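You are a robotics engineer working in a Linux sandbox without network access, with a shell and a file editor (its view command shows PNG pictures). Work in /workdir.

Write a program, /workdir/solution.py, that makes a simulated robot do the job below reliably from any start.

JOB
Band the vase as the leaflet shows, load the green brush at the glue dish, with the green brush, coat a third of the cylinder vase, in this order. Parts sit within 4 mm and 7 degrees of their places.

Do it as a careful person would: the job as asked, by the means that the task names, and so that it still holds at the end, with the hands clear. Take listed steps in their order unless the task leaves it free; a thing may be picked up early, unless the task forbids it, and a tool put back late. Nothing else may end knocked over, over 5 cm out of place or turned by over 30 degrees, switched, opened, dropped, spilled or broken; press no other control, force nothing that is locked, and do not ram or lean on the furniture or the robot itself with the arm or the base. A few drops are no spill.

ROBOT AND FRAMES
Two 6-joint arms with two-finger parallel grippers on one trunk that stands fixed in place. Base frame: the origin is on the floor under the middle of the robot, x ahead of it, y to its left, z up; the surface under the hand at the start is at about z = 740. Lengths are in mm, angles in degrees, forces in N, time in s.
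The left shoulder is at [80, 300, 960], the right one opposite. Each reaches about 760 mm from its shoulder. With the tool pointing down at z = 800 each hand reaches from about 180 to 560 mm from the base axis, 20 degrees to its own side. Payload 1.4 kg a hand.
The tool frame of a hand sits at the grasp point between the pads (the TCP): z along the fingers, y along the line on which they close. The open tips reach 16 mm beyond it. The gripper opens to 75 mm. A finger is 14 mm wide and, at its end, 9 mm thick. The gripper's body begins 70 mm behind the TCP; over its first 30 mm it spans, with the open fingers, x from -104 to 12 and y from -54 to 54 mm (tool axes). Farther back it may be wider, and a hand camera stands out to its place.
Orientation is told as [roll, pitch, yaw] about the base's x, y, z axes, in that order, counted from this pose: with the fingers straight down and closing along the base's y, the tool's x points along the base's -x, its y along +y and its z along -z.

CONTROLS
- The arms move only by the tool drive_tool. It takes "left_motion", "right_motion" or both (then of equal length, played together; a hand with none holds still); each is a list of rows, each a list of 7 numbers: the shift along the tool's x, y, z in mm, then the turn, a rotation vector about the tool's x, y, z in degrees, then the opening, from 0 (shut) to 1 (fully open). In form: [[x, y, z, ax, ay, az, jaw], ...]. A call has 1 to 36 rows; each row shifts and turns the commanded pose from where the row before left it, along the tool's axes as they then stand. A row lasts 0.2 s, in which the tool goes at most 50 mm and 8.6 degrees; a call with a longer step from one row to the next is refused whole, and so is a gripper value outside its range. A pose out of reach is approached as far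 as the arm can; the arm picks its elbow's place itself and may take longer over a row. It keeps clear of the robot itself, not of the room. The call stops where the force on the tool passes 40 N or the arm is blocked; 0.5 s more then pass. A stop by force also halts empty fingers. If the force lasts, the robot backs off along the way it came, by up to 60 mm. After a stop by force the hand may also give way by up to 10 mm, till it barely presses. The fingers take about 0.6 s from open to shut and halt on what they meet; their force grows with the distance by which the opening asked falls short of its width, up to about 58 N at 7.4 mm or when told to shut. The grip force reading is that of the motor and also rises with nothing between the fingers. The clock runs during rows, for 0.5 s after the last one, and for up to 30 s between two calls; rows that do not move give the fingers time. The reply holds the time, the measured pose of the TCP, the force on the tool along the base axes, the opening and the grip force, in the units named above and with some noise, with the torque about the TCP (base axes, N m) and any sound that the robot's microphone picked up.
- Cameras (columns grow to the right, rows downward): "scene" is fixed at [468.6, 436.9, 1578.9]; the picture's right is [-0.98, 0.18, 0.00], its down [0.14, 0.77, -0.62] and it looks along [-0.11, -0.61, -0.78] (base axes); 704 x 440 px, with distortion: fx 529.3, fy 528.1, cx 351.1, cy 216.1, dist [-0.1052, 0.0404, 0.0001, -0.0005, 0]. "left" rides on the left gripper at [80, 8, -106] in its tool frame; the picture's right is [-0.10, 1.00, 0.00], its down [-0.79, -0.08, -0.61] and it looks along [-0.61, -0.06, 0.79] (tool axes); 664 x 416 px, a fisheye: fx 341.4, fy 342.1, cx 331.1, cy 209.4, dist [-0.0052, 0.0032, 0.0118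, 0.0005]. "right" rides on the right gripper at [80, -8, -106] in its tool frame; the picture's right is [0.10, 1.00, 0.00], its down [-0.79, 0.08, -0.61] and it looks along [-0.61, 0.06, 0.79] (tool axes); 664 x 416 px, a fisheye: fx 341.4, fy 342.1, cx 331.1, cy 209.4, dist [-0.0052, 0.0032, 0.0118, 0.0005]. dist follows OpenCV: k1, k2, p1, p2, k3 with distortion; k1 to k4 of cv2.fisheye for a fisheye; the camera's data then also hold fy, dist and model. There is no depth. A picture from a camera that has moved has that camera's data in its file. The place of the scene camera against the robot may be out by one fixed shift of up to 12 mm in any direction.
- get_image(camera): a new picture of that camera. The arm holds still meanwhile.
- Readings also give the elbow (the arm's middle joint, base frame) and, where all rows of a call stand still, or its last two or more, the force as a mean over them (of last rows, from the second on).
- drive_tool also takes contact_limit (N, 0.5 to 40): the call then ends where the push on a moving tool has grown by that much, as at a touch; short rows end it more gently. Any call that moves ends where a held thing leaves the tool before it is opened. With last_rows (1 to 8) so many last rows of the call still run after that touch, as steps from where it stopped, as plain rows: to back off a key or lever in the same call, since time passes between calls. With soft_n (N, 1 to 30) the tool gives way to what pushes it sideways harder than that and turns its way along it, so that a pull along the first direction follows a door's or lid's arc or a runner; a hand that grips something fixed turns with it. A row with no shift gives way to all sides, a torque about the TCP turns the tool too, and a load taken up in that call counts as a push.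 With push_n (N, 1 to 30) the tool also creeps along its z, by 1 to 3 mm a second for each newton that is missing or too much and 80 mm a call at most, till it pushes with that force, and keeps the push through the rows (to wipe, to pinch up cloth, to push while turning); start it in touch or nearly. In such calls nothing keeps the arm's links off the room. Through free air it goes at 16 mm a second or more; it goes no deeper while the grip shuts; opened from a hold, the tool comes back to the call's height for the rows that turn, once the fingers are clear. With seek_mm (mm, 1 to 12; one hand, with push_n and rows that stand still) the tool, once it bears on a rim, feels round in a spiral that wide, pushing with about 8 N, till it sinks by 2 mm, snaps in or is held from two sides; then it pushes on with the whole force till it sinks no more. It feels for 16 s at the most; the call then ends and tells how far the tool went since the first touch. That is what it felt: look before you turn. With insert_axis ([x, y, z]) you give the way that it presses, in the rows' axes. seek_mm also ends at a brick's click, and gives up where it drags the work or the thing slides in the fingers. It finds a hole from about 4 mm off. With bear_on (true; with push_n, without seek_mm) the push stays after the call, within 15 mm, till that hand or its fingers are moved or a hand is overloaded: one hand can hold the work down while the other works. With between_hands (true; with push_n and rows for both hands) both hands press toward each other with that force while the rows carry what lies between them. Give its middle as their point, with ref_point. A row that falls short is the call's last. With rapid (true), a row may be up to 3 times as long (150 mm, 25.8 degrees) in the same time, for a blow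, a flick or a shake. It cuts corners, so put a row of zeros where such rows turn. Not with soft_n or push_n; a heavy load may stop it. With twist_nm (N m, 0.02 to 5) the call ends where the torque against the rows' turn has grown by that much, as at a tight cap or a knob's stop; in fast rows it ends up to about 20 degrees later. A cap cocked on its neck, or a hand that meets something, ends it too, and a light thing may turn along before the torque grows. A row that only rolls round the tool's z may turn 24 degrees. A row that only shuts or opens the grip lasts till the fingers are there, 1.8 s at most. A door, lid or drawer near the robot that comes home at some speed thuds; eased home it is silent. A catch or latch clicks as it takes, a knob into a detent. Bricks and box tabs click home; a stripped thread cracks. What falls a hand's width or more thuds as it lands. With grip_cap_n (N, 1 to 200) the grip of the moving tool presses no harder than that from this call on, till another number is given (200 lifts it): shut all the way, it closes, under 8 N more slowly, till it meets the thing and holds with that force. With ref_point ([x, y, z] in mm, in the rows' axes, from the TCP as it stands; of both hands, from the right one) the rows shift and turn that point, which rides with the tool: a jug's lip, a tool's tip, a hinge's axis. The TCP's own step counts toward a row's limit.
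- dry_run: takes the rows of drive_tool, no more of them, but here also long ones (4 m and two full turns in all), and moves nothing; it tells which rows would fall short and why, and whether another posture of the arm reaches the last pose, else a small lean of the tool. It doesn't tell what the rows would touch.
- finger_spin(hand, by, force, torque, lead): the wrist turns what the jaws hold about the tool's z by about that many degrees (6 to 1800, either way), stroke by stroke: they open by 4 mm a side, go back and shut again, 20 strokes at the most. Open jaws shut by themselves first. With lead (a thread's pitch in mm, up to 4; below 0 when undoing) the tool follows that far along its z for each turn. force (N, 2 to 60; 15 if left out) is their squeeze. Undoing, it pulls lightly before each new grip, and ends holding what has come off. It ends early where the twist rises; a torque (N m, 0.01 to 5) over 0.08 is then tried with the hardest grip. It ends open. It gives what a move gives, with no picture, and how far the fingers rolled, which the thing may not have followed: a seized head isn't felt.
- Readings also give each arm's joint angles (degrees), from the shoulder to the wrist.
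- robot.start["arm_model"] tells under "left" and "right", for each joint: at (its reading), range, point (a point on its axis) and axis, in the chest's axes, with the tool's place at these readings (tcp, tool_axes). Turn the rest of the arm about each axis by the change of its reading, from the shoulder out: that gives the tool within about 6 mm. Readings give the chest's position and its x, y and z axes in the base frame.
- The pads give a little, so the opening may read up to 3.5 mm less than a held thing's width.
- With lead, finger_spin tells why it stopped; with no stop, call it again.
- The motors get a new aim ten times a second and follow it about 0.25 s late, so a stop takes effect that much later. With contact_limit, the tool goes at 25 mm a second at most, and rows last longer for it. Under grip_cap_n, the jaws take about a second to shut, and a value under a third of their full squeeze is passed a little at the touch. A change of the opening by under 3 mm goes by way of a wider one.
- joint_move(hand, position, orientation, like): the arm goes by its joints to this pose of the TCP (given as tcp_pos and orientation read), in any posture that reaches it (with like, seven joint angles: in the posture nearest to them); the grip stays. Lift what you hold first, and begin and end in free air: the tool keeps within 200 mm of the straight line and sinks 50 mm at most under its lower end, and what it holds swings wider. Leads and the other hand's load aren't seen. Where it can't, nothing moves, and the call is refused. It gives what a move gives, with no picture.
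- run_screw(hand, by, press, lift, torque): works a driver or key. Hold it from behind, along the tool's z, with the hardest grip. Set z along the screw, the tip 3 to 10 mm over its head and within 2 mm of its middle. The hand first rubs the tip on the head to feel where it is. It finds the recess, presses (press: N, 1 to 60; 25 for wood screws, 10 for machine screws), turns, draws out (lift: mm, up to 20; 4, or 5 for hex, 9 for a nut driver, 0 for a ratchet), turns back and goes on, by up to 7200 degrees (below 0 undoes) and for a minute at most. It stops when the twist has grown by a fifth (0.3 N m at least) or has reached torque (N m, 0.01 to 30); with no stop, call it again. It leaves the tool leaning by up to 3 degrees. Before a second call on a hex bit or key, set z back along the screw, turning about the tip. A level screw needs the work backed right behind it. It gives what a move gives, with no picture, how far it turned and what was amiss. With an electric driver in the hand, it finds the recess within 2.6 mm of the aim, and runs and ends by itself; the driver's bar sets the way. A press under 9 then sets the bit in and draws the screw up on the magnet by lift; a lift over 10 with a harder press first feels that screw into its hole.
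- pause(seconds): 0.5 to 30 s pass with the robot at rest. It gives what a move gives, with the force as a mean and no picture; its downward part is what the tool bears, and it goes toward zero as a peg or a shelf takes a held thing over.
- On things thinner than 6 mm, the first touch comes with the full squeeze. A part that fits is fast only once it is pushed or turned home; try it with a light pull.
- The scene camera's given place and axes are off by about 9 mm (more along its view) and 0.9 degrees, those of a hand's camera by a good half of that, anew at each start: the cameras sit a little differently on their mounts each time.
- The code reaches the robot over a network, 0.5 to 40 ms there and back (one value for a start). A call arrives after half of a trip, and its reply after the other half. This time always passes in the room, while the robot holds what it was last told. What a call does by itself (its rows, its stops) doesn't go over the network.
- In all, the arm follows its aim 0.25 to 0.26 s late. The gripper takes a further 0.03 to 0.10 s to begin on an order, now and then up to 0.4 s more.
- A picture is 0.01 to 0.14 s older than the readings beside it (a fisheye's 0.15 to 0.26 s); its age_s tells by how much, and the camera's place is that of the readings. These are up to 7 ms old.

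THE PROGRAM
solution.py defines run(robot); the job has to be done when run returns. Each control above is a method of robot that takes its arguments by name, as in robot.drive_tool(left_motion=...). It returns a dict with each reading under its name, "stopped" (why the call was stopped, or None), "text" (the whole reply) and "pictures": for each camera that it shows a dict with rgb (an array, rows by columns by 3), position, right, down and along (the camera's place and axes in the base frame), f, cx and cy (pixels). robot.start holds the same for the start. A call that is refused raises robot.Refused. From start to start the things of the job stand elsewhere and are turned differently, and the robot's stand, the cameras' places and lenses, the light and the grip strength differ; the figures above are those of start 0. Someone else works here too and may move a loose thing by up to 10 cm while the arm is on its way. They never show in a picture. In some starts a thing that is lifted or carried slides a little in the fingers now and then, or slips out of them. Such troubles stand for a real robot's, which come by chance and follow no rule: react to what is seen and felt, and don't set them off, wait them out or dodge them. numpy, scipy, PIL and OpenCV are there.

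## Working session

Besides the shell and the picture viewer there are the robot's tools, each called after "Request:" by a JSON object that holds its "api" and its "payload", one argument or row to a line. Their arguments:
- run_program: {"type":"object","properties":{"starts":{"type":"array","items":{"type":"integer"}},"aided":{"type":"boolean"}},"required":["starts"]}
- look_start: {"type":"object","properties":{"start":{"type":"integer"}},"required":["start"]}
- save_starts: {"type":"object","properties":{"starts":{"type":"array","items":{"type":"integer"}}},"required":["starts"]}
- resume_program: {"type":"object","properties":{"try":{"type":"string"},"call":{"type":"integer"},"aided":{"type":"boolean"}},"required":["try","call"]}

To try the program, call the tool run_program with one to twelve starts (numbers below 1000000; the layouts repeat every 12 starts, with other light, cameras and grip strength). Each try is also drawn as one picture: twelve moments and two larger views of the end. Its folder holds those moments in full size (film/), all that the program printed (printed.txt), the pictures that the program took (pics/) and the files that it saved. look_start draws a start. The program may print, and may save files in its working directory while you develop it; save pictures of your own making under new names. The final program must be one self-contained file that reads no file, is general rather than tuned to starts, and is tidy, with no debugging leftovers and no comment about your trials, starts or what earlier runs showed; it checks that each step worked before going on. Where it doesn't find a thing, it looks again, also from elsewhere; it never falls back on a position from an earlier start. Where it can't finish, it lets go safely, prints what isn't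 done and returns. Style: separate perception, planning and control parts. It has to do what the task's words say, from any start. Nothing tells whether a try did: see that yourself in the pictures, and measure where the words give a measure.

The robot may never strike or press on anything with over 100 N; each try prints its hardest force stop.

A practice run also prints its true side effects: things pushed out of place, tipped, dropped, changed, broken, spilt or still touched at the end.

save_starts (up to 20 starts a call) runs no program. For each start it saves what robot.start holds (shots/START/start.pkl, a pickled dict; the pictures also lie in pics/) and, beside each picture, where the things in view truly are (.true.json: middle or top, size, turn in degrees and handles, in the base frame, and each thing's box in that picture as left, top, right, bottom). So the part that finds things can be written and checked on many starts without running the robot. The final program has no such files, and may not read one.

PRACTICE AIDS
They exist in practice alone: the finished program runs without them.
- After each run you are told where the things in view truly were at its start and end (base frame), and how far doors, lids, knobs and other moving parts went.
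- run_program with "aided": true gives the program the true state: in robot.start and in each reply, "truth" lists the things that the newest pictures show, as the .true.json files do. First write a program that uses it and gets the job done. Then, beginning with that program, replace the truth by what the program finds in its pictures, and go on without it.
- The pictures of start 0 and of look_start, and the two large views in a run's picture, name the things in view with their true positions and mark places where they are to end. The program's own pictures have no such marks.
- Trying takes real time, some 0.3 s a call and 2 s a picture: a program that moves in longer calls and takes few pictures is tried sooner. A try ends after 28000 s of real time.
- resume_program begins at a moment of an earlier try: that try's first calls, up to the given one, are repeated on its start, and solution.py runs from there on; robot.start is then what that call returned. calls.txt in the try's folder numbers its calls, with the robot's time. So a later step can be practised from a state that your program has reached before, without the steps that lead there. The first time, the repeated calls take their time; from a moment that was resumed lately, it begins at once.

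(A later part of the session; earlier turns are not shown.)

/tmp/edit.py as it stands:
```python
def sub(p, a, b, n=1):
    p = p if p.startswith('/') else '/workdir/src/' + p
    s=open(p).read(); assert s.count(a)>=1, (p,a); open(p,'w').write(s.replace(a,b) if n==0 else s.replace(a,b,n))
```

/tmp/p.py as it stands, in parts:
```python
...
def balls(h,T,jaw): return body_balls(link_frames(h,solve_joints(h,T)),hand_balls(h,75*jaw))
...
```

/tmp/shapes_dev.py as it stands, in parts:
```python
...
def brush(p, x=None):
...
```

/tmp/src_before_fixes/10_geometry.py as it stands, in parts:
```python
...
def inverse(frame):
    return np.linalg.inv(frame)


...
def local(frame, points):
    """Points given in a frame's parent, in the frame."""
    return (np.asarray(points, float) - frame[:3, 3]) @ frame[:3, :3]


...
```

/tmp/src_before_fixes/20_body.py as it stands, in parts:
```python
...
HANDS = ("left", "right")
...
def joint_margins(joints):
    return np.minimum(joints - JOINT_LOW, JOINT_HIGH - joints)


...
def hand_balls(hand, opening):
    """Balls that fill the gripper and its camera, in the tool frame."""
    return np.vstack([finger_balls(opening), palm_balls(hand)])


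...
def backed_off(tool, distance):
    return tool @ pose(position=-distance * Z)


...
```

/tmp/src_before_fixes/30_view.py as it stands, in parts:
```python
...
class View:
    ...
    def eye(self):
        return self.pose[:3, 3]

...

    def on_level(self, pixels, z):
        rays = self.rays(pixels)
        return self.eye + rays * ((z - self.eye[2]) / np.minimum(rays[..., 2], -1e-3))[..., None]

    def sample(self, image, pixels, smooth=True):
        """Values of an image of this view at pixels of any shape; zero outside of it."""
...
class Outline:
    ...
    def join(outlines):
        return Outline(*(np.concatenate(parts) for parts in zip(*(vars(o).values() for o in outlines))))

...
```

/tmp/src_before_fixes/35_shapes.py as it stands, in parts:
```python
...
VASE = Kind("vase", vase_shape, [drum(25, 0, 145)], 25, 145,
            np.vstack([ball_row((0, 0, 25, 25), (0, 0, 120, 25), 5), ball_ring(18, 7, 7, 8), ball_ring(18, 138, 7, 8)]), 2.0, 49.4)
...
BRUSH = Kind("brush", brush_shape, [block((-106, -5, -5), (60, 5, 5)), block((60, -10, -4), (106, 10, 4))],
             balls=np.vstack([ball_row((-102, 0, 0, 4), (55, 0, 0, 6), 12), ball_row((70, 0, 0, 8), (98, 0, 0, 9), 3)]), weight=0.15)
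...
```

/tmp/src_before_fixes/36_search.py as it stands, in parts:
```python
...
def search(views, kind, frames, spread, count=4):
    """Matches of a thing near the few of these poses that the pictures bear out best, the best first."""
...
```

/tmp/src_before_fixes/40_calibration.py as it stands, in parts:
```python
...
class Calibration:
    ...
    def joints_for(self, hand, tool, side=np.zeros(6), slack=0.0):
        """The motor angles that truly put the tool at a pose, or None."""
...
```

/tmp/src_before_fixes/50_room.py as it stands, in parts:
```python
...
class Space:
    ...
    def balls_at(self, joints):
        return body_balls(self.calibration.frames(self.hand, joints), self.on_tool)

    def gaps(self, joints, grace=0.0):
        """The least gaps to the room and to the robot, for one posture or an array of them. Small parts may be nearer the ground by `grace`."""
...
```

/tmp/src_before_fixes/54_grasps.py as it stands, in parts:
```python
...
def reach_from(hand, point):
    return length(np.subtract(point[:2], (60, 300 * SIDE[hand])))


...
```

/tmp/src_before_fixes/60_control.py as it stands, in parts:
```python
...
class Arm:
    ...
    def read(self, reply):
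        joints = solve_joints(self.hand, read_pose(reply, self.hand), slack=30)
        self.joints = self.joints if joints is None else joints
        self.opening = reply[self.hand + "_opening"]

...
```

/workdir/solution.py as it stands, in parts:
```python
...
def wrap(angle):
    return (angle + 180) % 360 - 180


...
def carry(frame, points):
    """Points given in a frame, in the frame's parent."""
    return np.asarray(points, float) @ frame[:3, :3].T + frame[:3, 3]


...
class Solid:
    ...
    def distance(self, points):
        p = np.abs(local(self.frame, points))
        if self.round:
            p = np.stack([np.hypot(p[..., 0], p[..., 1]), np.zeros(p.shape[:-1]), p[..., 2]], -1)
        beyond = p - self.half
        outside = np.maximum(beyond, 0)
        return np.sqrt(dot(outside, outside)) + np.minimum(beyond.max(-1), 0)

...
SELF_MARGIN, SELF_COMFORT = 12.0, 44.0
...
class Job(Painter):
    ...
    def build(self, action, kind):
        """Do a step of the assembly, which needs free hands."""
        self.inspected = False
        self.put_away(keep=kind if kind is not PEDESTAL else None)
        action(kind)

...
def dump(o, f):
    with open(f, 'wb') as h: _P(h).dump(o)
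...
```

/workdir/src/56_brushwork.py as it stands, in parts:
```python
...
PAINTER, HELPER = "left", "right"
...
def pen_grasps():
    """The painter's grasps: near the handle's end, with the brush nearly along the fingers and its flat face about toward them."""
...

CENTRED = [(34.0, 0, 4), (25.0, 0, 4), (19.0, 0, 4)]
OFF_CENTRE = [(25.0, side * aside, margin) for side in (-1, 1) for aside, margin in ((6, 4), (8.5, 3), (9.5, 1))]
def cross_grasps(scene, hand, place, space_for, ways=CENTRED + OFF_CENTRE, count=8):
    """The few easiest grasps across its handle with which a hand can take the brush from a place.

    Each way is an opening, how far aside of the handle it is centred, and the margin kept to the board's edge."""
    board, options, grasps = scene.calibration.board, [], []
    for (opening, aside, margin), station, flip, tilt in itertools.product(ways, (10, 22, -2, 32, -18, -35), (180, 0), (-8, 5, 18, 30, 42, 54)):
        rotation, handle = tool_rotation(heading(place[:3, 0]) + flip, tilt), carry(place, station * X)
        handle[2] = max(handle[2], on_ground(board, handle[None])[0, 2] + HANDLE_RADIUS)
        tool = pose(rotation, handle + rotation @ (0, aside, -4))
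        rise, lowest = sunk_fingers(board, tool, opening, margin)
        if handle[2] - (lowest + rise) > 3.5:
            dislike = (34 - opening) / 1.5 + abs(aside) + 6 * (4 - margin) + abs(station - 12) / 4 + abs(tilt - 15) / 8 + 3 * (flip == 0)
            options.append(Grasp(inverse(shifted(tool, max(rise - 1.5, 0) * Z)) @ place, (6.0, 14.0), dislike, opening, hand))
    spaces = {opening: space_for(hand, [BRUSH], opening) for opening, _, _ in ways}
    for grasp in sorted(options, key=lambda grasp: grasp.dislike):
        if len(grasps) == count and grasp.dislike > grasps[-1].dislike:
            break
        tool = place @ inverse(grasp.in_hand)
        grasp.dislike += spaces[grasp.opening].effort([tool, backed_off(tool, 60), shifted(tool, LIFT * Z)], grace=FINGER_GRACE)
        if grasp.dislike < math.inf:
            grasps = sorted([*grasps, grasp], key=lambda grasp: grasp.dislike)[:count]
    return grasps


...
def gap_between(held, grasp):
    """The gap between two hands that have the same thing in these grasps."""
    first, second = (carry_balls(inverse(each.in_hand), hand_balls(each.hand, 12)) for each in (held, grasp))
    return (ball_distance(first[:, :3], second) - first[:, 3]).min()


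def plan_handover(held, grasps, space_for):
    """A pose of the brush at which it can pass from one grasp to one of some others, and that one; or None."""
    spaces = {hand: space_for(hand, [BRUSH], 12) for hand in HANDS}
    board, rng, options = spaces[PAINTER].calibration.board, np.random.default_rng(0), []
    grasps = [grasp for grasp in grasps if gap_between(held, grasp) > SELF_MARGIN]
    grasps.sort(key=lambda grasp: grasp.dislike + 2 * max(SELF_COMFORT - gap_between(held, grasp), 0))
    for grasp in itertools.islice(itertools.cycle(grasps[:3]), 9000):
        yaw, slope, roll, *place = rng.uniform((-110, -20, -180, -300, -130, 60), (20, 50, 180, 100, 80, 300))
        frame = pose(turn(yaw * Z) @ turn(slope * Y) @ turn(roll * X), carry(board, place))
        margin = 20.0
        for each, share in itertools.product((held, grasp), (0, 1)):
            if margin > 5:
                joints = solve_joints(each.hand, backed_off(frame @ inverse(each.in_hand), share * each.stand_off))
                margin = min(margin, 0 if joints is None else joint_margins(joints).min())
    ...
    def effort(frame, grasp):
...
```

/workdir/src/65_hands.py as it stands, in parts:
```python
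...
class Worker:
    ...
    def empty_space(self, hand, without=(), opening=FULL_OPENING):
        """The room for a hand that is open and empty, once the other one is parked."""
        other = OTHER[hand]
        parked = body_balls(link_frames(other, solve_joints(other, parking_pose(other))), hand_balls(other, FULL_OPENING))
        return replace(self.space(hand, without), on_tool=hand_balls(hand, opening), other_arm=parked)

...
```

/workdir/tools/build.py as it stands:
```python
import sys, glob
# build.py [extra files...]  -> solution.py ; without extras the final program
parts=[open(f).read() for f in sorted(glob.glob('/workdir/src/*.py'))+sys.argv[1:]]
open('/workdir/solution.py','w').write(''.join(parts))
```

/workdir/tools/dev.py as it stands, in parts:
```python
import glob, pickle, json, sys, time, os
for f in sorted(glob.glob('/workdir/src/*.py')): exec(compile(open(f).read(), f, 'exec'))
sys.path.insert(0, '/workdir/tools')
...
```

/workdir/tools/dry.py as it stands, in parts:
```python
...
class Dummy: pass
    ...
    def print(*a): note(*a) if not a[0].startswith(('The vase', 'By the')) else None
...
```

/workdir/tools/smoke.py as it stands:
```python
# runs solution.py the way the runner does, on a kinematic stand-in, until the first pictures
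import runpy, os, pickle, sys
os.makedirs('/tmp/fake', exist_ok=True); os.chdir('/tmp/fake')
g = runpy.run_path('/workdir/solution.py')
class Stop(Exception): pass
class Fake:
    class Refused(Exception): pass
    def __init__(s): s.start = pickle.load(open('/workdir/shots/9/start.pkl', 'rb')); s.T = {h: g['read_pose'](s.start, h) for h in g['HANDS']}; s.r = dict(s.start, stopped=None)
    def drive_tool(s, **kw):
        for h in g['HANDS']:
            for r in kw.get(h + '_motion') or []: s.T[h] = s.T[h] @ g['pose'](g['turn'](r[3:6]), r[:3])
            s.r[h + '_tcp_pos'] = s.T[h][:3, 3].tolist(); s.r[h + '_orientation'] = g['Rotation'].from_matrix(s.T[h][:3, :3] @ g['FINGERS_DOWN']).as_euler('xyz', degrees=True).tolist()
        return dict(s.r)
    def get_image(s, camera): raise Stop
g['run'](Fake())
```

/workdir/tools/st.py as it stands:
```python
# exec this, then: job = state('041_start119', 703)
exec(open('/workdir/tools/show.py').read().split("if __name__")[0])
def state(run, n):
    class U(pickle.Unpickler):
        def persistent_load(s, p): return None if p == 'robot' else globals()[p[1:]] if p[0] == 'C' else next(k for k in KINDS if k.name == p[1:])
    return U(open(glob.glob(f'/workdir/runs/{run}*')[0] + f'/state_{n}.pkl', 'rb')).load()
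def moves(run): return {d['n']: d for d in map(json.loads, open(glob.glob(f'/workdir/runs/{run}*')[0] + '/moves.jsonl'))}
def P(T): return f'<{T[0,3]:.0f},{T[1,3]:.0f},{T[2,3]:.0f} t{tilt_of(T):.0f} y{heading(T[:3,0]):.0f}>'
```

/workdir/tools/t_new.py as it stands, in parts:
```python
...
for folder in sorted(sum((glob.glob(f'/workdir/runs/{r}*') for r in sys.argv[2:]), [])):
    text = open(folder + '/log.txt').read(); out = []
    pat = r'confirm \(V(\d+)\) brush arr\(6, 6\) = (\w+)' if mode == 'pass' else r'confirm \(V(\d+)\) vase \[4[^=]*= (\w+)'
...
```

```bash
cd /workdir && cat > /tmp/t15.py <<'EOF'
exec(open('/workdir/tools/st.py').read())
import re
new_risk=drop_risk
def old_risk(board, brush):
    _, inward, height = local(board, brush[:3, 3]); return height / 15 + max(-30 - inward, 0) / 3
def detail(job,held,fr,grasp):
    spaces = {hand: job.empty_space(hand, [BRUSH], 12) for hand in HANDS}; out=[]
    for one, other in ((held, grasp), (grasp, held)):
        joints, tool = spaces[other.hand].joints_for(fr @ inverse(other.in_hand)), fr @ inverse(one.in_hand)
        space = replace(spaces[one.hand], on_tool=hand_balls(one.hand, one.opening), other_arm=spaces[other.hand].balls_at(joints))
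        ps=np.array([space.joints_for(t) for t in (tool,backed_off(tool,one.stand_off))])
        room,robot=(g.min() for g in space.gaps(ps))
        out.append(f'{one.hand[0]} room{room:.0f} robot{robot:.0f} m{np.round(joint_margins(ps).min(0)).astype(int)} e{space.effort([tool, backed_off(tool, one.stand_off)], least_gap=18):.0f}')
    return ' | '.join(out)
for s in map(int,sys.argv[1:]):
    name=f'041_start{s}'; f=f'/workdir/runs/{name}'
    log=open(f+'/log.txt').read()
    m=re.search(r'^ *(\d+) .*plan_handover = \((<[^>]*>)',log,re.M); n=int(m.group(1))
    ns=sorted(int(x.split('_')[-1][:-4]) for x in glob.glob(f+'/state_*.pkl'))
    job=state(name,max(k for k in ns if k<=n))
    for a in job.arms.values(): a.shunned.clear()
    g=cross_grasps(job.scene,HELPER,job.scene.places[BRUSH],job.empty_space)[0]
    for tag,drop_risk in (('old',old_risk),('new',new_risk)):
        p=plan_handover(g,pen_grasps(),job.empty_space)
        print(s,tag,p and (P(p[0]),round(min(reach_from(h,p[0][:3,3]) for h in HANDS)),detail(job,g,*p)),'vase',P(job.scene.places[VASE]),flush=True)
EOF
(OMP_NUM_THREADS=1 python /tmp/t15.py 108 109 110 111 112 113 > /tmp/oa.txt 2>&1 &) ; OMP_NUM_THREADS=1 python /tmp/t15.py 114 115 116 117 118 119 > /tmp/ob.txt 2>&1; sleep 4; cat /tmp/oa.txt /tmp/ob.txt
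```

```text
108 old ('<553,4,889 t48 y-65>', 575, 'r room85 robot22 m[115  80  59  75  59  33] e33 | l room110 robot23 m[134  76  65  69  20 100] e32') vase <413,-248,800 t0 y-0>
108 new ('<500,28,915 t73 y-67>', 517, 'r room57 robot22 m[110  79  28   6  64  69] e34 | l room193 robot23 m[125  83  47  25  51  91] e31') vase <413,-248,800 t0 y-0>
109 old ('<380,-33,889 t40 y-94>', 417, 'r room39 robot22 m[107  78  27  69  69  71] e31 | l room67 robot23 m[120  81  56  20  30  98] e32') vase <460,-71,799 t1 y-0>
109 new ('<380,-33,889 t40 y-94>', 417, 'r room39 robot22 m[107  78  27  69  69  71] e31 | l room67 robot23 m[120  81  56  20  30  98] e32') vase <460,-71,799 t1 y-0>
110 old ('<465,91,887 t63 y-62>', 456, 'r room41 robot22 m[100  82  42  48  74  62] e32 | l room156 robot16 m[135  96  67  40  44 101] e41') vase <523,-78,800 t1 y-0>
110 new ('<465,91,887 t63 y-62>', 456, 'r room41 robot22 m[100  82  42  48  74  62] e32 | l room156 robot16 m[135  96  67  40  44 101] e41') vase <523,-78,800 t1 y-0>
111 old ('<362,-130,933 t44 y-97>', 347, 'r room140 robot29 m[110  64  37  55  83  75] e22 | l room50 robot14 m[109  73  28  10  36 106] e43') vase <463,49,799 t0 y0>
111 new ('<362,-130,933 t44 y-97>', 347, 'r room140 robot29 m[110  64  37  55  83  75] e22 | l room50 robot14 m[109  73  28  10  36 106] e43') vase <463,49,799 t0 y0>
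112 old ('<584,16,857 t91 y-46>', 596, 'r room69 robot21 m[120  66  56  67  37  14] e37 | l room83 robot20 m[125  82  44  60  58 101] e34') vase <427,-254,800 t0 y0>
112 new ('<479,-40,897 t55 y-63>', 493, 'r room111 robot21 m[110  73  33  12  71  30] e34 | l room60 robot20 m[126  76  32  10  25  82] e37') vase <427,-254,800 t0 y0>
113 old ('<591,50,940 t60 y-48>', 587, 'r room63 robot73 m[124  65  48  84  55  39] e5 | l room114 robot73 m[136  84  41  36  33  91] e5') vase <417,-103,799 t0 y-20>
113 new ('<319,-123,921 t28 y-96>', 314, 'r room61 robot73 m[141  87  40  23  49  19] e6 | l room45 robot73 m[111  86  69  47  20  67] e7') vase <417,-103,799 t0 y-20>
114 old ('<630,103,911 t69 y-53>', 603, 'r room55 robot22 m[112  58  49  65  58  20] e34 | l room72 robot23 m[137  71  54  32  20 101] e33') vase <498,-146,799 t1 y0>
114 new ('<510,-90,1018 t64 y-86>', 496, 'r room53 robot22 m[113  79  41  71  81  41] e31 | l room98 robot23 m[125  77  50  58  11  97] e34') vase <498,-146,799 t1 y0>
115 old ('<567,135,877 t43 y-59>', 533, 'r room107 robot33 m[106  59  37  69  63  39] e18 | l room95 robot32 m[131  74  69  72  13 104] e22') vase <442,-155,800 t1 y-0>
115 new ('<567,135,877 t43 y-59>', 533, 'r room107 robot33 m[106  59  37  69  63  39] e18 | l room95 robot32 m[131  74  69  72  13 104] e22') vase <442,-155,800 t1 y-0>
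116 old ('<674,54,940 t60 y-48>', 662, 'r room49 robot41 m[119  57  39  73  75  28] e8 | l room128 robot32 m[140  64  65  42  27  66] e21') vase <488,-123,799 t1 y-30>
116 new ('<475,-166,1024 t47 y-47>', 436, 'r room74 robot41 m[137  68  44  72  83  48] e7 | l room42 robot32 m[105  84  33  11  64  45] e19') vase <488,-123,799 t1 y-30>
117 old ('<683,72,990 t79 y-50>', 663, 'r room44 robot22 m[117  60  44  50  47  32] e34 | l room190 robot23 m[139  73  48  79  37 102] e31') vase <515,-109,799 t1 y-0>
117 new ('<419,-74,893 t53 y-81>', 425, 'r room43 robot22 m[127  90  30  51  21  62] e35 | l room70 robot23 m[115  70  29  10  50 100] e31') vase <515,-109,799 t1 y-0>
118 old ('<625,117,968 t72 y-45>', 594, 'r room54 robot50 m[112  66  47  65  80  36] e3 | l room117 robot47 m[139  82  45  31  31  98] e5') vase <453,-49,799 t0 y-40>
118 new ('<450,-121,986 t72 y-36>', 429, 'r room43 robot50 m[139  91  46  75  26  30] e8 | l room52 robot47 m[98 91 56 45 80 83] e2') vase <453,-49,799 t0 y-40>
119 old ('<396,-58,929 t41 y-77>', 414, 'r room82 robot33 m[119  75  37  74  44  53] e19 | l room39 robot32 m[119  93  69  46  33  95] e19') vase <500,17,799 t0 y-0>
119 new ('<396,-58,929 t41 y-77>', 414, 'r room82 robot33 m[119  75  37  74  44  53] e19 | l room39 robot32 m[119  93  69  46  33  95] e19') vase <500,17,799 t0 y-0>
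```

```bash
cd /workdir && cat > /tmp/e4.py <<'EOF'
exec(open('/workdir/tools/edit.py').read())
sub('56_brushwork.py', '''    for (opening, aside, margin), station, flip, tilt in itertools.product(ways, (10, 22, -2, 32, -18, -35), (180, 0), (-8, 5, 18, 30, 42, 54)):
''', '''    for (opening, aside, margin), station, flip, tilt in itertools.product(ways, STATIONS, (180, 0), (-8, 5, 18, 30, 42, 54)):
''')
sub('56_brushwork.py', '''CENTRED = [(34.0, 0, 4)''', '''STATIONS = (10, 22, -2, 32, -18, -35, -50)
CENTRED = [(34.0, 0, 4)''')
EOF
python /tmp/e4.py && tools/mk.sh "MOST_SETBACKS=16" "MOST_VAIN_SEARCHES=2" && (OMP_NUM_THREADS=1 python tools/dry.py 8 > /tmp/d1.txt 2>&1 &) ; OMP_NUM_THREADS=1 python tools/dry.py 6 > /tmp/d2.txt 2>&1; sleep 8; tail -n 6 /tmp/d1.txt /tmp/d2.txt | cut -c1-200; head -n 5 runs/041_start119/calls.txt | cut -c1-300
```

```text
==> /tmp/d1.txt <==

==> /tmp/d2.txt <==
6  OK  sb0 calls165 cpu53 | take vase r t55 o75 d6 | watch d276 | take wide r t25 o75 d1 | watch d276 | take lipp r t25 o75 d4 | watch d276 | hand [ 90.  -1. 112.] 5s | take brus r t19 o34 d4 | hand [
1 3.3 s drive_tool
2 5.8 s drive_tool
3 5.8 s get_image
4 10.0 s drive_tool
5 10.0 s get_image
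```

```bash
cd /workdir && cat src/00_head.py src/10_geometry.py src/20_body.py
```

```text
"""Band the vase as the leaflet shows, load the green brush with glue and coat a third of the vase.

Parts of this file: geometry, the robot's body, perception, planning, control, and the job.
Lengths are in mm and angles in degrees; a pose is a 4 x 4 matrix in the base frame.
"""
import contextlib
import copy
import itertools
import math
from dataclasses import dataclass, field, replace
from typing import Callable

import cv2
import numpy as np
from scipy.ndimage import maximum_filter
from scipy.spatial.transform import Rotation


# ======================================================================================
# Geometry
# ======================================================================================

X, Y, Z = np.eye(3)
RAD = math.pi / 180


def unit(v):
    v = np.asarray(v, float)
    return v / np.maximum(np.linalg.norm(v, axis=-1, keepdims=True), 1e-9)


def dot(a, b):
    return np.einsum("...k,...k", a, b)


def length(v):
    return float(np.linalg.norm(v))


def turn(vector):
    """Rotation matrix of a rotation vector."""
    return cv2.Rodrigues(np.asarray(vector, float) * RAD)[0]


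def turn_vector(rotation):
    return Rotation.from_matrix(rotation).as_rotvec(degrees=True)


def turn_between(a, b):
    """Rotation vector of the shortest turn that takes direction a to direction b."""
    return unit(np.cross(a, b)) * angle_between(a, b)


def angle_between(a, b):
    return math.degrees(math.atan2(length(np.cross(a, b)), float(np.dot(a, b))))


def heading(v):
    return math.degrees(math.atan2(v[1], v[0]))


def direction(yaw):
    return np.array([math.cos(yaw * RAD), math.sin(yaw * RAD), 0.0])


def wrap(angle):
    return (angle + 180) % 360 - 180


def pose(rotation=np.eye(3), position=(0, 0, 0)):
    matrix = np.eye(4)
    matrix[:3, :3] = rotation
    matrix[:3, 3] = position
    return matrix


def flat_pose(x, y, z, yaw=0.0):
    return pose(turn(yaw * Z), (x, y, z))


def inverse(frame):
    return np.linalg.inv(frame)


def carry(frame, points):
    """Points given in a frame, in the frame's parent."""
    return np.asarray(points, float) @ frame[:3, :3].T + frame[:3, 3]


def local(frame, points):
    """Points given in a frame's parent, in the frame."""
    return (np.asarray(points, float) - frame[:3, 3]) @ frame[:3, :3]


def shifted(frame, shift):
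    return pose(frame[:3, :3], frame[:3, 3] + shift)


def nudged(frame, step):
    """A frame shifted by step[:3] and turned about its own origin by step[3:], in parent axes."""
    return pose(turn(step[3:]) @ frame[:3, :3], frame[:3, 3] + step[:3])


def difference(frame, origin):
    """The step that nudges origin to frame."""
    return np.r_[frame[:3, 3] - origin[:3, 3], turn_vector(frame[:3, :3] @ origin[:3, :3].T)]


def transport(source, target):
    """Matrix that restates a small rigid step about one point as a step about another."""
    matrix = np.eye(6)
    matrix[:3, 3:] = np.cross(np.eye(3), np.asarray(target) - source).T * RAD
    return matrix


def blend(a, b, share):
    return nudged(a, difference(b, a) * share)


def tilt_of(frame):
    return angle_between(frame[:3, 2], Z)


# ======================================================================================
# The robot's body
# ======================================================================================

HANDS = ("left", "right")
SIDE = {"left": 1, "right": -1}
OTHER = {"left": "right", "right": "left"}
FULL_OPENING = 75.0
FINGERS_DOWN = np.diag([-1.0, 1.0, -1.0])

UPPER_ARM, FOREARM, WRIST_LINK = 264.0, np.array([-60.0, 0.0, 245.0]), 73.8
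WRIST_TO_TCP = np.array([44.2, 0.0, 166.5])
JOINT_AXES = np.array([Z, Y, Y, Y, X, Z])
JOINT_SKEWS = np.cross(np.eye(3), JOINT_AXES[:, None])
JOINT_ZERO = np.array([0, 0, 0, 0, 90.0, 0])
JOINT_LOW = np.array([-145.0, -85.0, 22.0, -85.0, 6.0, -115.0])
JOINT_HIGH = np.array([145.0, 115.0, 170.0, 86.0, 174.0, 115.0])
LINK_MASSES = np.array([0.0, 1.0, 0.9, 0.45, 0.35, 0.55])
LINK_CENTRES = np.array([(0, 0, 0, 1), (0, 0, 132, 1), (-50, 0, 130, 1), (20, 0, 50, 1), (0, 0, 30, 1), (0, 0, 70, 1)], float)


def tool_rotation(yaw, tilt=0.0, lean=0.0):
    """Fingers down with the camera behind them as seen along `yaw`, then tilted that way and leant to its left."""
    return turn(yaw * Z) @ turn(-tilt * Y) @ turn(lean * X) @ FINGERS_DOWN


def read_pose(reply, hand):
    rotation = Rotation.from_euler("xyz", reply[hand + "_orientation"], degrees=True).as_matrix()
    return pose(rotation @ FINGERS_DOWN, reply[hand + "_tcp_pos"])


def link_frames(hand, joints):
    """Frames of the six joints and of the tool, for one posture or an array of them.

    Both arms count their angles as the right one does."""
    angles = (np.asarray(joints) - JOINT_ZERO)[..., None, None] * RAD
    frames = np.zeros(angles.shape[:-3] + (7, 4, 4)) + np.eye(4)
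    frames[..., :6, :3, :3] += np.sin(angles) * JOINT_SKEWS + (1 - np.cos(angles)) * (JOINT_SKEWS @ JOINT_SKEWS)
    frames[..., :3, 3] = [(60, 300 * SIDE[hand], 960), 20 * X, UPPER_ARM * Z, FOREARM, WRIST_LINK * Z, 0 * Z, WRIST_TO_TCP]
    for link in range(1, 7):
        frames[..., link, :, :] = frames[..., link - 1, :, :] @ frames[..., link, :, :]
    return frames


def tool_pose(hand, joints):
    return link_frames(hand, joints)[..., 6, :, :]


def solve_joints(hand, tool, slack=0.0):
    """Joint angles that give a tool pose, or None where it is out of reach."""
    wrist = carry(tool, -WRIST_TO_TCP) - (60, 300 * SIDE[hand], 960)
    swing = heading(wrist)
    rotation = turn(-swing * Z) @ tool[:3, :3]
    pitch = math.atan2(rotation[0, 2], rotation[2, 2]) % (2 * math.pi)
    out = math.hypot(wrist[0], wrist[1]) - 20 - WRIST_LINK * math.sin(pitch)
    up = wrist[2] - WRIST_LINK * math.cos(pitch)
    fore = math.hypot(FOREARM[0], FOREARM[2])
    cosine = (out ** 2 + up ** 2 - UPPER_ARM ** 2 - fore ** 2) / (2 * UPPER_ARM * fore)
    if abs(cosine) > 1:
        return None
    bend = math.acos(cosine)
    shoulder = math.atan2(out, up) - math.atan2(fore * math.sin(bend), UPPER_ARM + fore * cosine)
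    elbow = bend + math.atan2(-FOREARM[0], FOREARM[2])
    sideways = math.asin(min(max(-rotation[1, 2], -1), 1))
    roll = math.atan2(rotation[1, 0], rotation[1, 1])
    joints = np.r_[swing, np.degrees([shoulder, elbow, pitch - shoulder - elbow, sideways, roll])] + JOINT_ZERO
    return joints if np.all(joints >= JOINT_LOW - slack) and np.all(joints <= JOINT_HIGH + slack) else None


def joint_margins(joints):
    return np.minimum(joints - JOINT_LOW, JOINT_HIGH - joints)


def joint_jacobian(frames, point):
    """Step of a frame at `point` on the tool per degree of each joint."""
    axes = np.einsum("jab,jb->ja", frames[:6, :3, :3], JOINT_AXES)
    return np.r_[np.cross(axes, point - frames[:6, :3, 3]).T * RAD, axes.T]


def gravity_torques(frames):
    """The arm's own weight on each joint, in N m."""
    axes = np.einsum("...jab,jb->...ja", frames[..., :6, :3, :3], JOINT_AXES)
    centres = np.einsum("...jab,jb->...ja", frames[..., :6, :3, :], LINK_CENTRES)
    moments = np.cumsum((centres * LINK_MASSES[:, None])[..., ::-1, :], axis=-2)[..., ::-1, :]
    levers = moments - frames[..., :6, :3, 3] * np.cumsum(LINK_MASSES[::-1])[::-1, None]
    return -9.81e-3 * (axes[..., 0] * levers[..., 1] - axes[..., 1] * levers[..., 0])


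def nominal_mount(hand):
    """The hand camera's pose in the tool frame."""
    side = SIDE[hand]
    axes = [[-0.0974 * side, 0.9952, 0], [-0.7871, -0.0769 * side, -0.612], [-0.6091, -0.0597 * side, 0.7908]]
    left, _, right = np.linalg.svd(np.transpose(axes))
    return pose(left @ right, (79.5, 7.75 * side, -107.1))


def box_points(xs, ys, zs):
    return np.array(list(itertools.product(xs, ys, zs)), float)


def gripper_hulls(hand, opening):
    """Convex pieces that cover the gripper as its own camera sees it, in the tool frame."""
    tip = [(7.5, 0, 15.5), (7.5, 2.2, 14.5), (-4, 0, 15.5), (-16.4, 0, 1.6)]
    waist = [(7.5, 1.5, -12.7), (7.5, 6.8, -12.7), (-25.5, 0.3, -12.7)]
    root = [(7.5, 22.5, -50.5), (7.5, 26, -68), (7.5, 4.5, -68), (-62, 1.5, -68), (-62, 26, -68)]
    hulls = [(np.array(piece) + opening / 2 * Y) * [1, side, 1] for piece in (tip + waist, waist + root) for side in (-1, 1)]
    bar = box_points((0, 7.5), SIDE[hand] * (opening / 2 + np.linspace(-36, 26, 6)), (-64, -76))
    return hulls + [bar, box_points((-100, 1), np.linspace(-50, 50, 7), (-70.5, -100))]


def ball_row(a, b, count):
    """Balls (x, y, z, radius) evenly from one to another."""
    return np.linspace(a, b, count)


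FINGER_CORNERS = np.vstack([box_points((-7, 7.5), (0, 9), [15.5]), box_points([-28], (0, 9), [6])])
FINGER_BALLS = np.vstack([ball_row((3, 4.5, 11, 4.5), (-3, 4.5, 11, 4.5), 2), ball_row((3, 4.5, 2, 4.5), (-24, 4.5, 2, 4.5), 4),
                          ball_row((3, 5, -12, 5), (-24, 5, -12, 5), 3), ball_row((0, 7, -28, 8), (-28, 7, -28, 8), 3),
                          ball_row((-4, 12, -46, 12), (-42, 12, -46, 12), 3), ball_row((-5, 14, -62, 13), (-70, 14, -62, 13), 4)])
PLATE_BALLS = np.c_[box_points((-90, -61, -32, -3), (-39, -13, 13, 39), [-82]), np.full(16, 16.0)]
HOUSING_BALLS = ball_row((-44, 0, -112, 34), (-44, 0, -166, 34), 3)
ARM_BALLS = {1: ball_row((0, 0, 80, 50), (0, 0, 264, 55), 5),
             2: ball_row((-55, 0, 30, 45), (-60, 0, 245, 40), 6),
             3: np.array([(-35, 0, 35, 36), (-58, 0, 74, 38)], float)}


def finger_balls(opening):
    finger = FINGER_BALLS + [0, opening / 2, 0, 0]
    return np.vstack([finger, finger * [1, -1, 1, 1]])


def palm_balls(hand):
    camera = np.vstack([ball_row((5, 0, -126, 10), (62, 6 * SIDE[hand], -114, 10), 4), (85, 8 * SIDE[hand], -112, 20)])
    return np.vstack([PLATE_BALLS, HOUSING_BALLS, camera])


def hand_balls(hand, opening):
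    """Balls that fill the gripper and its camera, in the tool frame."""
    return np.vstack([finger_balls(opening), palm_balls(hand)])


def carry_balls(frame, balls):
    return np.c_[carry(frame, balls[:, :3]), balls[:, 3]]


def backed_off(tool, distance):
    return tool @ pose(position=-distance * Z)


def body_balls(frames, on_tool):
    """The arm's balls and those on the tool in the base frame, for one posture's frames or an array of them."""
    placed = []
    for link, balls in [*ARM_BALLS.items(), (6, on_tool)]:
        centres = balls[:, :3] @ np.swapaxes(frames[..., link, :3, :3], -1, -2) + frames[..., link, None, :3, 3]
        placed.append(np.concatenate([centres, np.broadcast_to(balls[:, 3:], centres.shape[:-1] + (1,))], axis=-1))
    return np.concatenate(placed, axis=-2)
```

```bash
cd /workdir && sleep 5; cut -c1-120 /tmp/d1.txt; python tools/build.py && python -m pyflakes solution.py; python tools/smoke.py 2>&1 | tail -n 2; grep -n -i -E "debug|trial|start [0-9]|pickle|open\(|truth|run 0" solution.py; wc -l solution.py; awk 'length>150' solution.py | wc -l; cp solution.py /workdir/final_a.py
```

```text
8  OK  sb0 calls173 cpu63 | take pede l t35 o75 d1 | set | take vase r t25 o75 d0 | watch d276 | take wide r t25 o75 d1 
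                              ^^^^^^^^^^
Stop
2937 solution.py
2
python3.13: No module named pyflakes
```

```bash
cd /workdir && awk 'length>140 {print FILENAME": "FNR": "length}' src/*.py | wc -l; awk 'length>150 {print FILENAME": "FNR": "$0}' src/*.py; python - <<'EOF'
import ast,re,collections
src=open('/workdir/solution.py').read(); t=ast.parse(src)
words=collections.Counter(re.findall(r'\w+',src))
names=set()
for n in ast.walk(t):
    if isinstance(n,(ast.FunctionDef,ast.ClassDef)): names.add(n.name)
    if isinstance(n,ast.Name) and isinstance(n.ctx,ast.Store): names.add(n.id)
    if isinstance(n,ast.Attribute) and isinstance(n.ctx,ast.Store): names.add(n.attr)
    if isinstance(n,ast.alias): names.add(n.name.split('.')[-1])
print('once only:',[n for n in names if words[n]<2])
print([ (i+1) for i,l in enumerate(src.split('\n')[:-3]) if l=='' and src.split('\n')[i+1]=='' and src.split('\n')[i+2]==''])
EOF
cat src/36_search.py src/40_calibration.py
```

```text
15
src/52_plans.py: 16:     options = [(abs(wrap(yaw - bearing)) * 0.6 + abs(67 - tilt - elevation) + 60 * (farther - 1), yaw, tilt, farther) for yaw, tilt, farther in options]
src/56_brushwork.py: 139:         if margin > 5 and min(solid.distance(carry(frame, BRUSH.balls[:, :3])).min() for solid in spaces[PAINTER].solids + spaces[PAINTER].ground) > 40:
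once only: ['maximum_filter', 'on_level', 'run', 'numpy']
[149, 572, 579, 994, 1747, 2330]
# ======================================================================================
# Perception: searching for things
# ======================================================================================

AREA_LOW, AREA_HIGH = np.array([100.0, -560.0]), np.array([900.0, 560.0])


def level_grid(low, high, spacing, z):
    """Points on a level, by rows of y and columns of x."""
    xs, ys = np.meshgrid(np.arange(low[0], high[0], spacing), np.arange(low[1], high[1], spacing))
    return np.stack([xs, ys, np.full(xs.shape, z)], axis=-1)


def find_board(views):
    """Roughly the board's pose, with its y away from the robot."""
    spacing = 4.0
    grid = level_grid(AREA_LOW, AREA_HIGH, spacing, BOARD_Z)
    evidence = np.zeros(grid.shape[:2], np.float32)
    for view in views:
        pixels = view.project(grid)
        light, blue, green = np.moveaxis(view.sample(view.colour, pixels), -1, 0)
        felt = (blue > 0.16 * light) & (light > 0.22) & (np.abs(green) < 0.1 * light)
        evidence += (felt - 0.6 * (light > 0.7) * ~felt) * view.sees(grid, pixels)
    offsets = level_grid((-232, -232), (233, 233), spacing, 0)
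    best, board = -np.inf, None
    for yaw in np.arange(-180, 0, 1.5):
        inside = np.clip((BOARD_HALF - np.abs(local(flat_pose(0, 0, 0, yaw), offsets)[..., :2])).min(-1) / spacing, 0, 1)
        scores = cv2.filter2D(np.clip(evidence, -1, 1), -1, (inside / inside.sum()).astype(np.float32), borderType=cv2.BORDER_CONSTANT)
        if scores.max() > best:
            best, board = scores.max(), flat_pose(*grid.reshape(-1, 3)[scores.argmax()], yaw)
    return board


USUAL_EYE = np.array([220.0, 0.0, 300.0])


def frames_of(rotations, positions):
    frames = np.zeros(np.shape(positions)[:-1] + (4, 4)) + np.eye(4)
    frames[..., :3, :3], frames[..., :3, 3] = rotations, positions
    return frames


def turns(vectors):
    return Rotation.from_rotvec(vectors, degrees=True).as_matrix()


def beyond_board(board, places):
    """How far places lie outside the board, and which way."""
    on_board = local(board, places)[..., :2]
    beyond = (on_board - np.clip(on_board, -BOARD_HALF, BOARD_HALF)) @ board[:3, :2].T
    return np.linalg.norm(beyond, axis=-1), unit(beyond)


def on_ground(board, places):
    return np.c_[places[:, :2], np.where(beyond_board(board, places)[0] > 0, TABLE_Z, BOARD_Z)]


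def standing(board, places, radius):
    """Poses of a round thing that stands at these places: on the board, on the table, or aslant on the board's edge."""
    gap, outward = beyond_board(board, places)
    slope = np.arcsin((BOARD_Z - TABLE_Z) / (radius + gap)) * ((gap > 0) & (gap < radius))
    height = np.where(gap > 0, TABLE_Z + radius * np.sin(slope), BOARD_Z)
    return frames_of(turns(np.cross(Z, outward) * slope[:, None] / RAD), np.c_[places[:, :2], height])


def lying(places, yaws):
    """Level poses at all these places with all these headings."""
    return frames_of(turns(np.outer(yaws, Z)), np.repeat(places[:, None], len(yaws), axis=1)).reshape(-1, 4, 4)


def toppled(board, leaflet):
    """Poses of the vase lying flat or leaning on the leaflet."""
    ground = on_ground(board, level_grid(AREA_LOW, AREA_HIGH, 10.0, TABLE_Z).reshape(-1, 3))
    poses = [lying(ground, np.arange(0, 360, 15)) @ pose(turn(90 * Y), (-VASE.height / 2, 0, VASE.radius))]
    if leaflet is not None:
        bases = lying(ground[np.abs(local(leaflet, ground)[:, 1] + 50) < 75], heading(leaflet[:3, 1]) + np.arange(-60, 61, 12))
        for tilt in range(20, 76, 7):
            leaning = bases @ pose(turn(tilt * Y), VASE.radius * math.sin(tilt * RAD) * Z)
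            rim = local(leaflet @ LEAFLET_SHEET, (leaning @ (0, 0, VASE.height, 1))[:, :3])
            poses.append(leaning[(np.abs(rim[:, 2] - 18) < 16) & (np.abs(rim[:, 0]) < LEAFLET_HALF_WIDTH + 20)])
    return np.concatenate(poses)


def most_coloured(views, places, colour, count):
    """The places that show most of a colour, in the views that see them."""
    total, seen = np.zeros(len(places)), np.zeros(len(places))
    for view in views:
        pixels = view.project(places)
        visible = view.sees(places, pixels)
        total += visible * colour(*view.sample(view.colour, pixels).T)
        seen += visible
    return places[np.argsort(-total / (seen + 0.7))[:count]]


def rough_scores(views, kind, frames, count, reach):
    """For many poses of a thing, how much better than chance some of its outline points find an edge within reach."""
    outline = kind.shape(USUAL_EYE)
    outline = outline.only(np.linspace(0, len(outline.points) - 1, min(count, len(outline.points))).astype(int))
    scores = np.zeros(len(frames))
    for view, first in itertools.product(views, range(0, len(frames), 4000)):
        batch = frames[first:first + 4000]
        rotations, origins = batch[:, :3, :3], batch[:, :3, 3]
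        if kind.radius:
            axes = rotations[:, :, 2]
            across = unit(np.cross(axes, view.eye - origins))
            rotations = np.stack([np.cross(across, axes), across, axes], axis=-1)
        points, tangents, outward = (part @ np.swapaxes(rotations, 1, 2) for part in (outline.points, outline.tangents, outline.outward))
        points = points + origins[:, None]
        pixels = view.project(points)
        visible = view.sees(points, pixels)
        along = unit(view.project((points + tangents)[visible]) - pixels[visible])
        facing = np.sign(dot(np.cross(tangents[visible], points[visible] - view.eye), outward[visible]))
        normals = along[:, ::-1] * [1, -1] * facing[:, None]
        which = np.nonzero(visible)
        strength = np.max([view.edge_strength(pixels[visible] + offset * normals, normals, outline.change[which[1]].astype(np.float32))
                           for offset in np.arange(-reach, reach + 1, 2)], axis=0)
        sureness = strength ** 2 / (strength ** 2 + outline.contrast[which[1]] ** 2)
        scores[first:first + 4000] += np.bincount(which[0], sureness - CHANCE_SUPPORT, len(batch))
    return scores


def search(views, kind, frames, spread, count=4):
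    """Matches of a thing near the few of these poses that the pictures bear out best, the best first."""
    frames = frames[np.argsort(-rough_scores(views, kind, frames, 16, 2))[:300]]
    steps = np.random.default_rng(0).normal(0, np.multiply(spread, 0.6), (6, len(frames), 6)).reshape(-1, 6)
    frames = np.tile(frames, (6, 1, 1))
    frames = frames_of(turns(steps[:, 3:]) @ frames[:, :3, :3], frames[:, :3, 3] + steps[:, :3])
    frames = frames[np.argsort(-rough_scores(views, kind, frames, 64, 1))]
    matches = []
    while len(frames) and len(matches) < count:
        matches.append(align(views, kind.shape, frames[0], spread, 150))
        long_axis = 2 if kind.radius else 0
        alike = (np.linalg.norm(frames[:, :3, 3] - frames[0, :3, 3], axis=1) < 14) & (frames[:, :3, long_axis] @ frames[0, :3, long_axis] > 0.9)
        frames = frames[~alike]
    return sorted(matches, key=lambda match: -match.merit)


def likely_poses(views, kind, board, leaflet):
    """Poses in which a thing may rest, and how far its true pose may be from the nearest of them."""
    places = level_grid(AREA_LOW, AREA_HIGH, 5.0, TABLE_Z).reshape(-1, 3)
    if leaflet is not None:
        places = places[np.any(np.abs(local(leaflet, places)[:, :2] - (0, 95)) > (LEAFLET_HALF_WIDTH, 95), axis=1)]
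    if kind is LEAFLET:
        places = carry(board, level_grid((-160, 105), (160, 235), 6.0, TABLE_Z - BOARD_Z).reshape(-1, 3))
        return lying(places, heading(board[:3, 0]) + np.arange(-15, 16, 2)), (4, 4, 1, 0.3, 0.3, 1.2)
    if kind is DISH:
        places = on_ground(board, places) + GLUE_LEVEL * Z
        places = most_coloured(views, places, lambda light, blue, green: light * (abs(blue - 0.085 * light) < 0.045 * light), 900)
        return lying(places - GLUE_LEVEL * Z, np.arange(0, 180, 7.5)), (3, 3, 1, 0.3, 0.3, 4)
    if kind is BRUSH:
        places = np.vstack([places + (dx, dx, z) for dx in (0, 2.5) for z in (6, 14, 22, 31)])
        places = most_coloured(views, places, lambda light, blue, green: np.minimum(green, 0.06), 400)
        return lying(places, np.arange(0, 360, 4)), (4, 4, 4, 5, 5, 2.5)
    slant = 200 / (kind.radius + kind.height)
    return standing(board, places, kind.radius), (3, 3, 2, slant, slant, 0)



# ======================================================================================
# Perception: where the hands and cameras truly are
# ======================================================================================

BACKLASH = np.array([0.135, 0.04, 0.0, 0.07, 0.095, 0.2])
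JOINT_FLEX = np.array([0.0, 0.0, -0.05, 0.5, 0.9, 0.0])
ARM_SPREAD = np.array([1.0, 1.0, 1.0, 2.0, 2.0, 2.8,        # the joints' zeros
                       0.0, 0.1, 0.15, 0.3, 0.3, 0.0,       # their flex, per N m
                       1.0, 1.0, 1.0, 0.35, 0.35, 0.35,     # the camera on its mount
                       5.0, 4.0, 3.0, 0.4, 0.6, 0.1]) + 1e-3  # the arm on the trunk
SCENE_SPREAD = np.array([9.0, 9.0, 10.0, 0.6, 0.6, 0.6])
POSTURE_SPREAD = np.array([0.6, 0.6, 0.6, 0.12, 0.12, 0.12])


@dataclass
class Posture:
    """An arm as its motors read, and on which side of its backlash (-1 to 1) each joint rests."""
    hand: str
    joints: np.ndarray
    side: np.ndarray = field(default_factory=lambda: np.zeros(6))
    opening: float = FULL_OPENING


class Calibration:
    """A Kalman filter over the arms' hidden errors, the scene camera's, and the board's place."""
    PART = {"left": slice(0, 24), "right": slice(24, 48), "scene": slice(48, 54), "board": slice(54, 57)}

    def __init__(self):
        self.state = np.zeros(57)
        self.covariance = np.diag(np.r_[ARM_SPREAD, ARM_SPREAD, SCENE_SPREAD, 10, 10, 2.5] ** 2)
        self.mount = {hand: nominal_mount(hand) for hand in HANDS}
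        self.mount_support = dict.fromkeys(HANDS, 0.0)
        self.board_settled = False

    @property
    def board(self):
        x, y, yaw = self.state[self.PART["board"]]
        return flat_pose(x, y, BOARD_Z, yaw)

    def frames(self, hand, joints, side=0.0):
        """The true frames of an arm's links and tool, for one posture or an array of them."""
        zeros, flex, mount, trunk = self.state[self.PART[hand]].reshape(4, 6)
        torques = gravity_torques(link_frames(hand, joints))
        frames = link_frames(hand, joints + zeros + (JOINT_FLEX + flex) * torques - BACKLASH * side)
        foot = pose(position=(60, 300 * SIDE[hand], 960))
        frames[..., 6, :, :] = frames[..., 6, :, :] @ nudged(self.mount[hand], mount) @ inverse(self.mount[hand])
        return nudged(foot, trunk) @ inverse(foot) @ frames

    def tool(self, posture):
        return self.frames(posture.hand, posture.joints, posture.side)[6]

    def joints_for(self, hand, tool, side=np.zeros(6), slack=0.0):
        """The motor angles that truly put the tool at a pose, or None."""
        read = tool
        for _ in range(3):
            joints = solve_joints(hand, read, slack + 8)
            if joints is None:
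                return None
            read = tool_pose(hand, joints) @ inverse(self.tool(Posture(hand, joints, side))) @ tool
        return solve_joints(hand, read, slack)

    def camera(self, view):
        """A camera's expected pose, and its step per unit of each number of the state."""
        posture, slopes = view.posture, np.zeros((6, len(self.state)))
        if posture is None:
            slopes[:, self.PART["scene"]] = np.eye(6)
            return nudged(view.given, self.state[self.PART["scene"]]), slopes
        camera = self.tool(posture) @ self.mount[posture.hand]
        frames = link_frames(posture.hand, posture.joints)
        joints = joint_jacobian(frames, camera[:3, 3])
        slopes[:, self.PART[posture.hand]] = np.c_[joints, joints * gravity_torques(frames), np.kron(np.eye(2), frames[-1][:3, :3]),
                                                   transport(frames[0][:3, 3], camera[:3, 3])]
        return camera, slopes

    def find_mount(self, view, posture):
        """Learn where the camera sits on the hand from how it sees the fingers."""
        view.pose = nominal_mount(posture.hand)
        covariance = spread_about(pose(position=view.eye), (4.5, 3.5, 5.0, 0.3, 0.05, 0.3), pose())
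        match = align([view], finger_shape(posture.hand, posture.opening), pose(), covariance, 900)
        if match.support > self.mount_support[posture.hand]:
            self.mount[posture.hand] = inverse(match.pose) @ view.pose
            self.mount_support[posture.hand] = match.support

    def learn(self, view):
        """Match the board in a view, update the state from it and set the view's true pose."""
        view.pose, slopes = self.camera(view)
        board = self.board
        about = transport(view.eye, board[:3, 3])
        seeming = -about @ slopes
        seeming[[0, 1, 5], np.arange(54, 57)] = 1
        own = np.diag(POSTURE_SPREAD ** 2) * (view.posture is not None)
        expected = seeming @ self.covariance @ seeming.T + about @ own @ about.T
        loose = np.trace(expected[:3, :3]) > 40
        match = align([view], board_shape, board, expected * 1.5, 1500 if loose else 100)
        if match.support < 0.5 or match.seen < (70 if loose else 30):
            return False
        step = difference(match.pose, board)
        gain = np.linalg.solve(np.eye(6) + match.information @ expected / PIXEL_SPREAD ** 2, match.information / PIXEL_SPREAD ** 2)
        pull = np.linalg.solve(expected * 1.5 + 1e-6 * np.eye(6), step)
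        pull = pull + gain @ (step - expected @ pull)
        if pull @ expected @ pull > 40:
            return False
        self.state = self.state + self.covariance @ seeming.T @ pull
        self.covariance = self.covariance - self.covariance @ seeming.T @ gain @ seeming @ self.covariance
        view.pose = nudged(self.camera(view)[0], -own @ about.T @ pull)
        return True

    def revise(self, view):
        """Set a view's pose by the board without learning from it. Tells whether the board was matched."""
        before = self.state, self.covariance
        matched = self.learn(view)
        self.state, self.covariance = before
        return matched

    def expect_board(self, views):
        """Forget the board's place, and take it roughly from some views."""
        part, board = self.PART["board"], find_board(views)
        self.state[part] = *board[:2, 3], heading(board[:3, 0])
        self.covariance[part] = self.covariance[:, part] = 0
        self.covariance[part, part] = np.diag(np.square([25.0, 25.0, 3.5]))

    def settle_board(self, views):
        """Find the board's place from several views. It then counts as known, and all else is measured against it."""
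        self.expect_board(views)
        before, outcomes = (self.state, self.covariance), []
        for first in range(len(views)):
            self.state, self.covariance = before
            outcomes.append((sum(self.learn(view) for view in views[first:] + views[:first]), self.state, self.covariance))
            if outcomes[-1][0] >= len(views) - 1:
                break
        _, self.state, covariance = max(outcomes, key=lambda outcome: outcome[0])
        across = covariance[:, self.PART["board"]]
        self.covariance = covariance - across @ np.linalg.solve(across[self.PART["board"]] + 1e-3 * np.eye(3), across.T)
        self.board_settled = True
```

```bash
cd /workdir && cat > /tmp/e5.py <<'EOF'
exec(open('/workdir/tools/edit.py').read())
sub('00_head.py', 'from scipy.ndimage import maximum_filter\n', '')
sub('30_view.py', '''    def on_level(self, pixels, z):
        rays = self.rays(pixels)
        return self.eye + rays * ((z - self.eye[2]) / np.minimum(rays[..., 2], -1e-3))[..., None]

''', '')
sub('52_plans.py', '''    options = [(abs(wrap(yaw - bearing)) * 0.6 + abs(67 - tilt - elevation) + 60 * (farther - 1), yaw, tilt, farther) for yaw, tilt, farther in options]
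''', '''    options = [(abs(wrap(yaw - bearing)) * 0.6 + abs(67 - tilt - elevation) + 60 * (farther - 1), yaw, tilt, farther)
               for yaw, tilt, farther in options]
''')
sub('56_brushwork.py', '''        if margin > 5 and min(solid.distance(carry(frame, BRUSH.balls[:, :3])).min() for solid in spaces[PAINTER].solids + spaces[PAINTER].ground) > 40:
''', '''        if margin > 5 and min(solid.distance(carry(frame, BRUSH.balls[:, :3])).min() for solid in room) > 40:
''')
sub('56_brushwork.py', '''    grasps = [grasp for grasp in grasps if gap_between(held, grasp) > SELF_MARGIN]
''', '''    room = spaces[PAINTER].solids + spaces[PAINTER].ground
    grasps = [grasp for grasp in grasps if gap_between(held, grasp) > SELF_MARGIN]
''')
EOF
python /tmp/e5.py && cat > tools/build.py <<'EOF'
import sys, glob, re
# build.py [extra files...]  -> solution.py ; without extras the final program
parts=[open(f).read() for f in sorted(glob.glob('/workdir/src/*.py'))+sys.argv[1:]]
text=re.sub(r'\n{4,}','\n\n\n',''.join(parts))
text=re.sub(r'([^\n=])\n{1,2}(# =====)',lambda m: m.group(0) if False else m.group(0),text)
open('/workdir/solution.py','w').write(text.rstrip('\n')+'\n')
EOF
sed -i '/lambda m: m.group/d' tools/build.py; grep -n "on_level\|maximum_filter" exp/debug.py tools/*.py | head -3; tools/mk.sh "MOST_SETBACKS=16" && OMP_NUM_THREADS=1 python tools/dry.py 3 | cut -c1-100; python tools/build.py; python tools/smoke.py 2>&1 | tail -n 1; grep -n -B3 "^# =====" solution.py | grep -v "^--" | awk 'NR<40' | cut -c1-80; cp solution.py final_a.py
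```

```text
3  OK  sb0 calls160 cpu55 | take vase r t35 o75 d2 | watch d276 | take wide l t35 o75 d4 | watch d27
Stop
15-from scipy.spatial.transform import Rotation
16-
17-
18:# ===========================================================================
19-# Geometry
20:# ===========================================================================
147-    return Solid(pose(position=(bottom + top) / 2 * Z), np.array([radius, ra
148-
149-
150:# ==========================================================================
151-# The robot's body
152:# ==========================================================================
304-        placed.append(np.concatenate([centres, np.broadcast_to(balls[:, 3:],
305-    return np.concatenate(placed, axis=-2)
306-
307:# ==========================================================================
308-# Perception: pictures and outlines
309:# ==========================================================================
571-    return about @ np.diag(np.square(spread)) @ about.T
572-
573-
574:# ==========================================================================
575-# Perception: what the things look like
576:# ==========================================================================
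828-    return shape
829-
830-
831:# ==========================================================================
832-# Perception: searching for things
833:# ==========================================================================
985-    return standing(board, places, kind.radius), (3, 3, 2, slant, slant, 0)
986-
987-
988:# ==========================================================================
989-# Perception: where the hands and cameras truly are
990:# ==========================================================================
1121-        self.board_settled = True
1122-
1123-
```

```bash
cd /workdir && cat > tools/build.py <<'EOF'
import sys, glob, re
# build.py [extra files...]  -> solution.py ; without extras the final program
parts=[open(f).read().strip('\n') for f in sorted(glob.glob('/workdir/src/*.py'))+sys.argv[1:]]
open('/workdir/solution.py','w').write(re.sub(r'\n{4,}','\n\n\n','\n\n\n'.join(parts))+'\n')
EOF
python tools/build.py; python tools/smoke.py 2>&1 | tail -n 1; python -c "import ast;a=ast.dump(ast.parse(open('/workdir/solution.py').read()));b=ast.dump(ast.parse(open('/workdir/final_a.py').read()));print(a==b)"; cp solution.py final_a.py; tail -n 8 solution.py
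```

```text
Stop
True
        print("Not done: " + "; ".join(undone) + "." if undone else "The vase is banded and coated, and the brush is back.")
        print(f"By the glue that has left the bristles, about {self.coat.share:.0%} of the vase is coated.")


def run(robot):
    job = Job(robot)
    job.begin()
    job.work()
```

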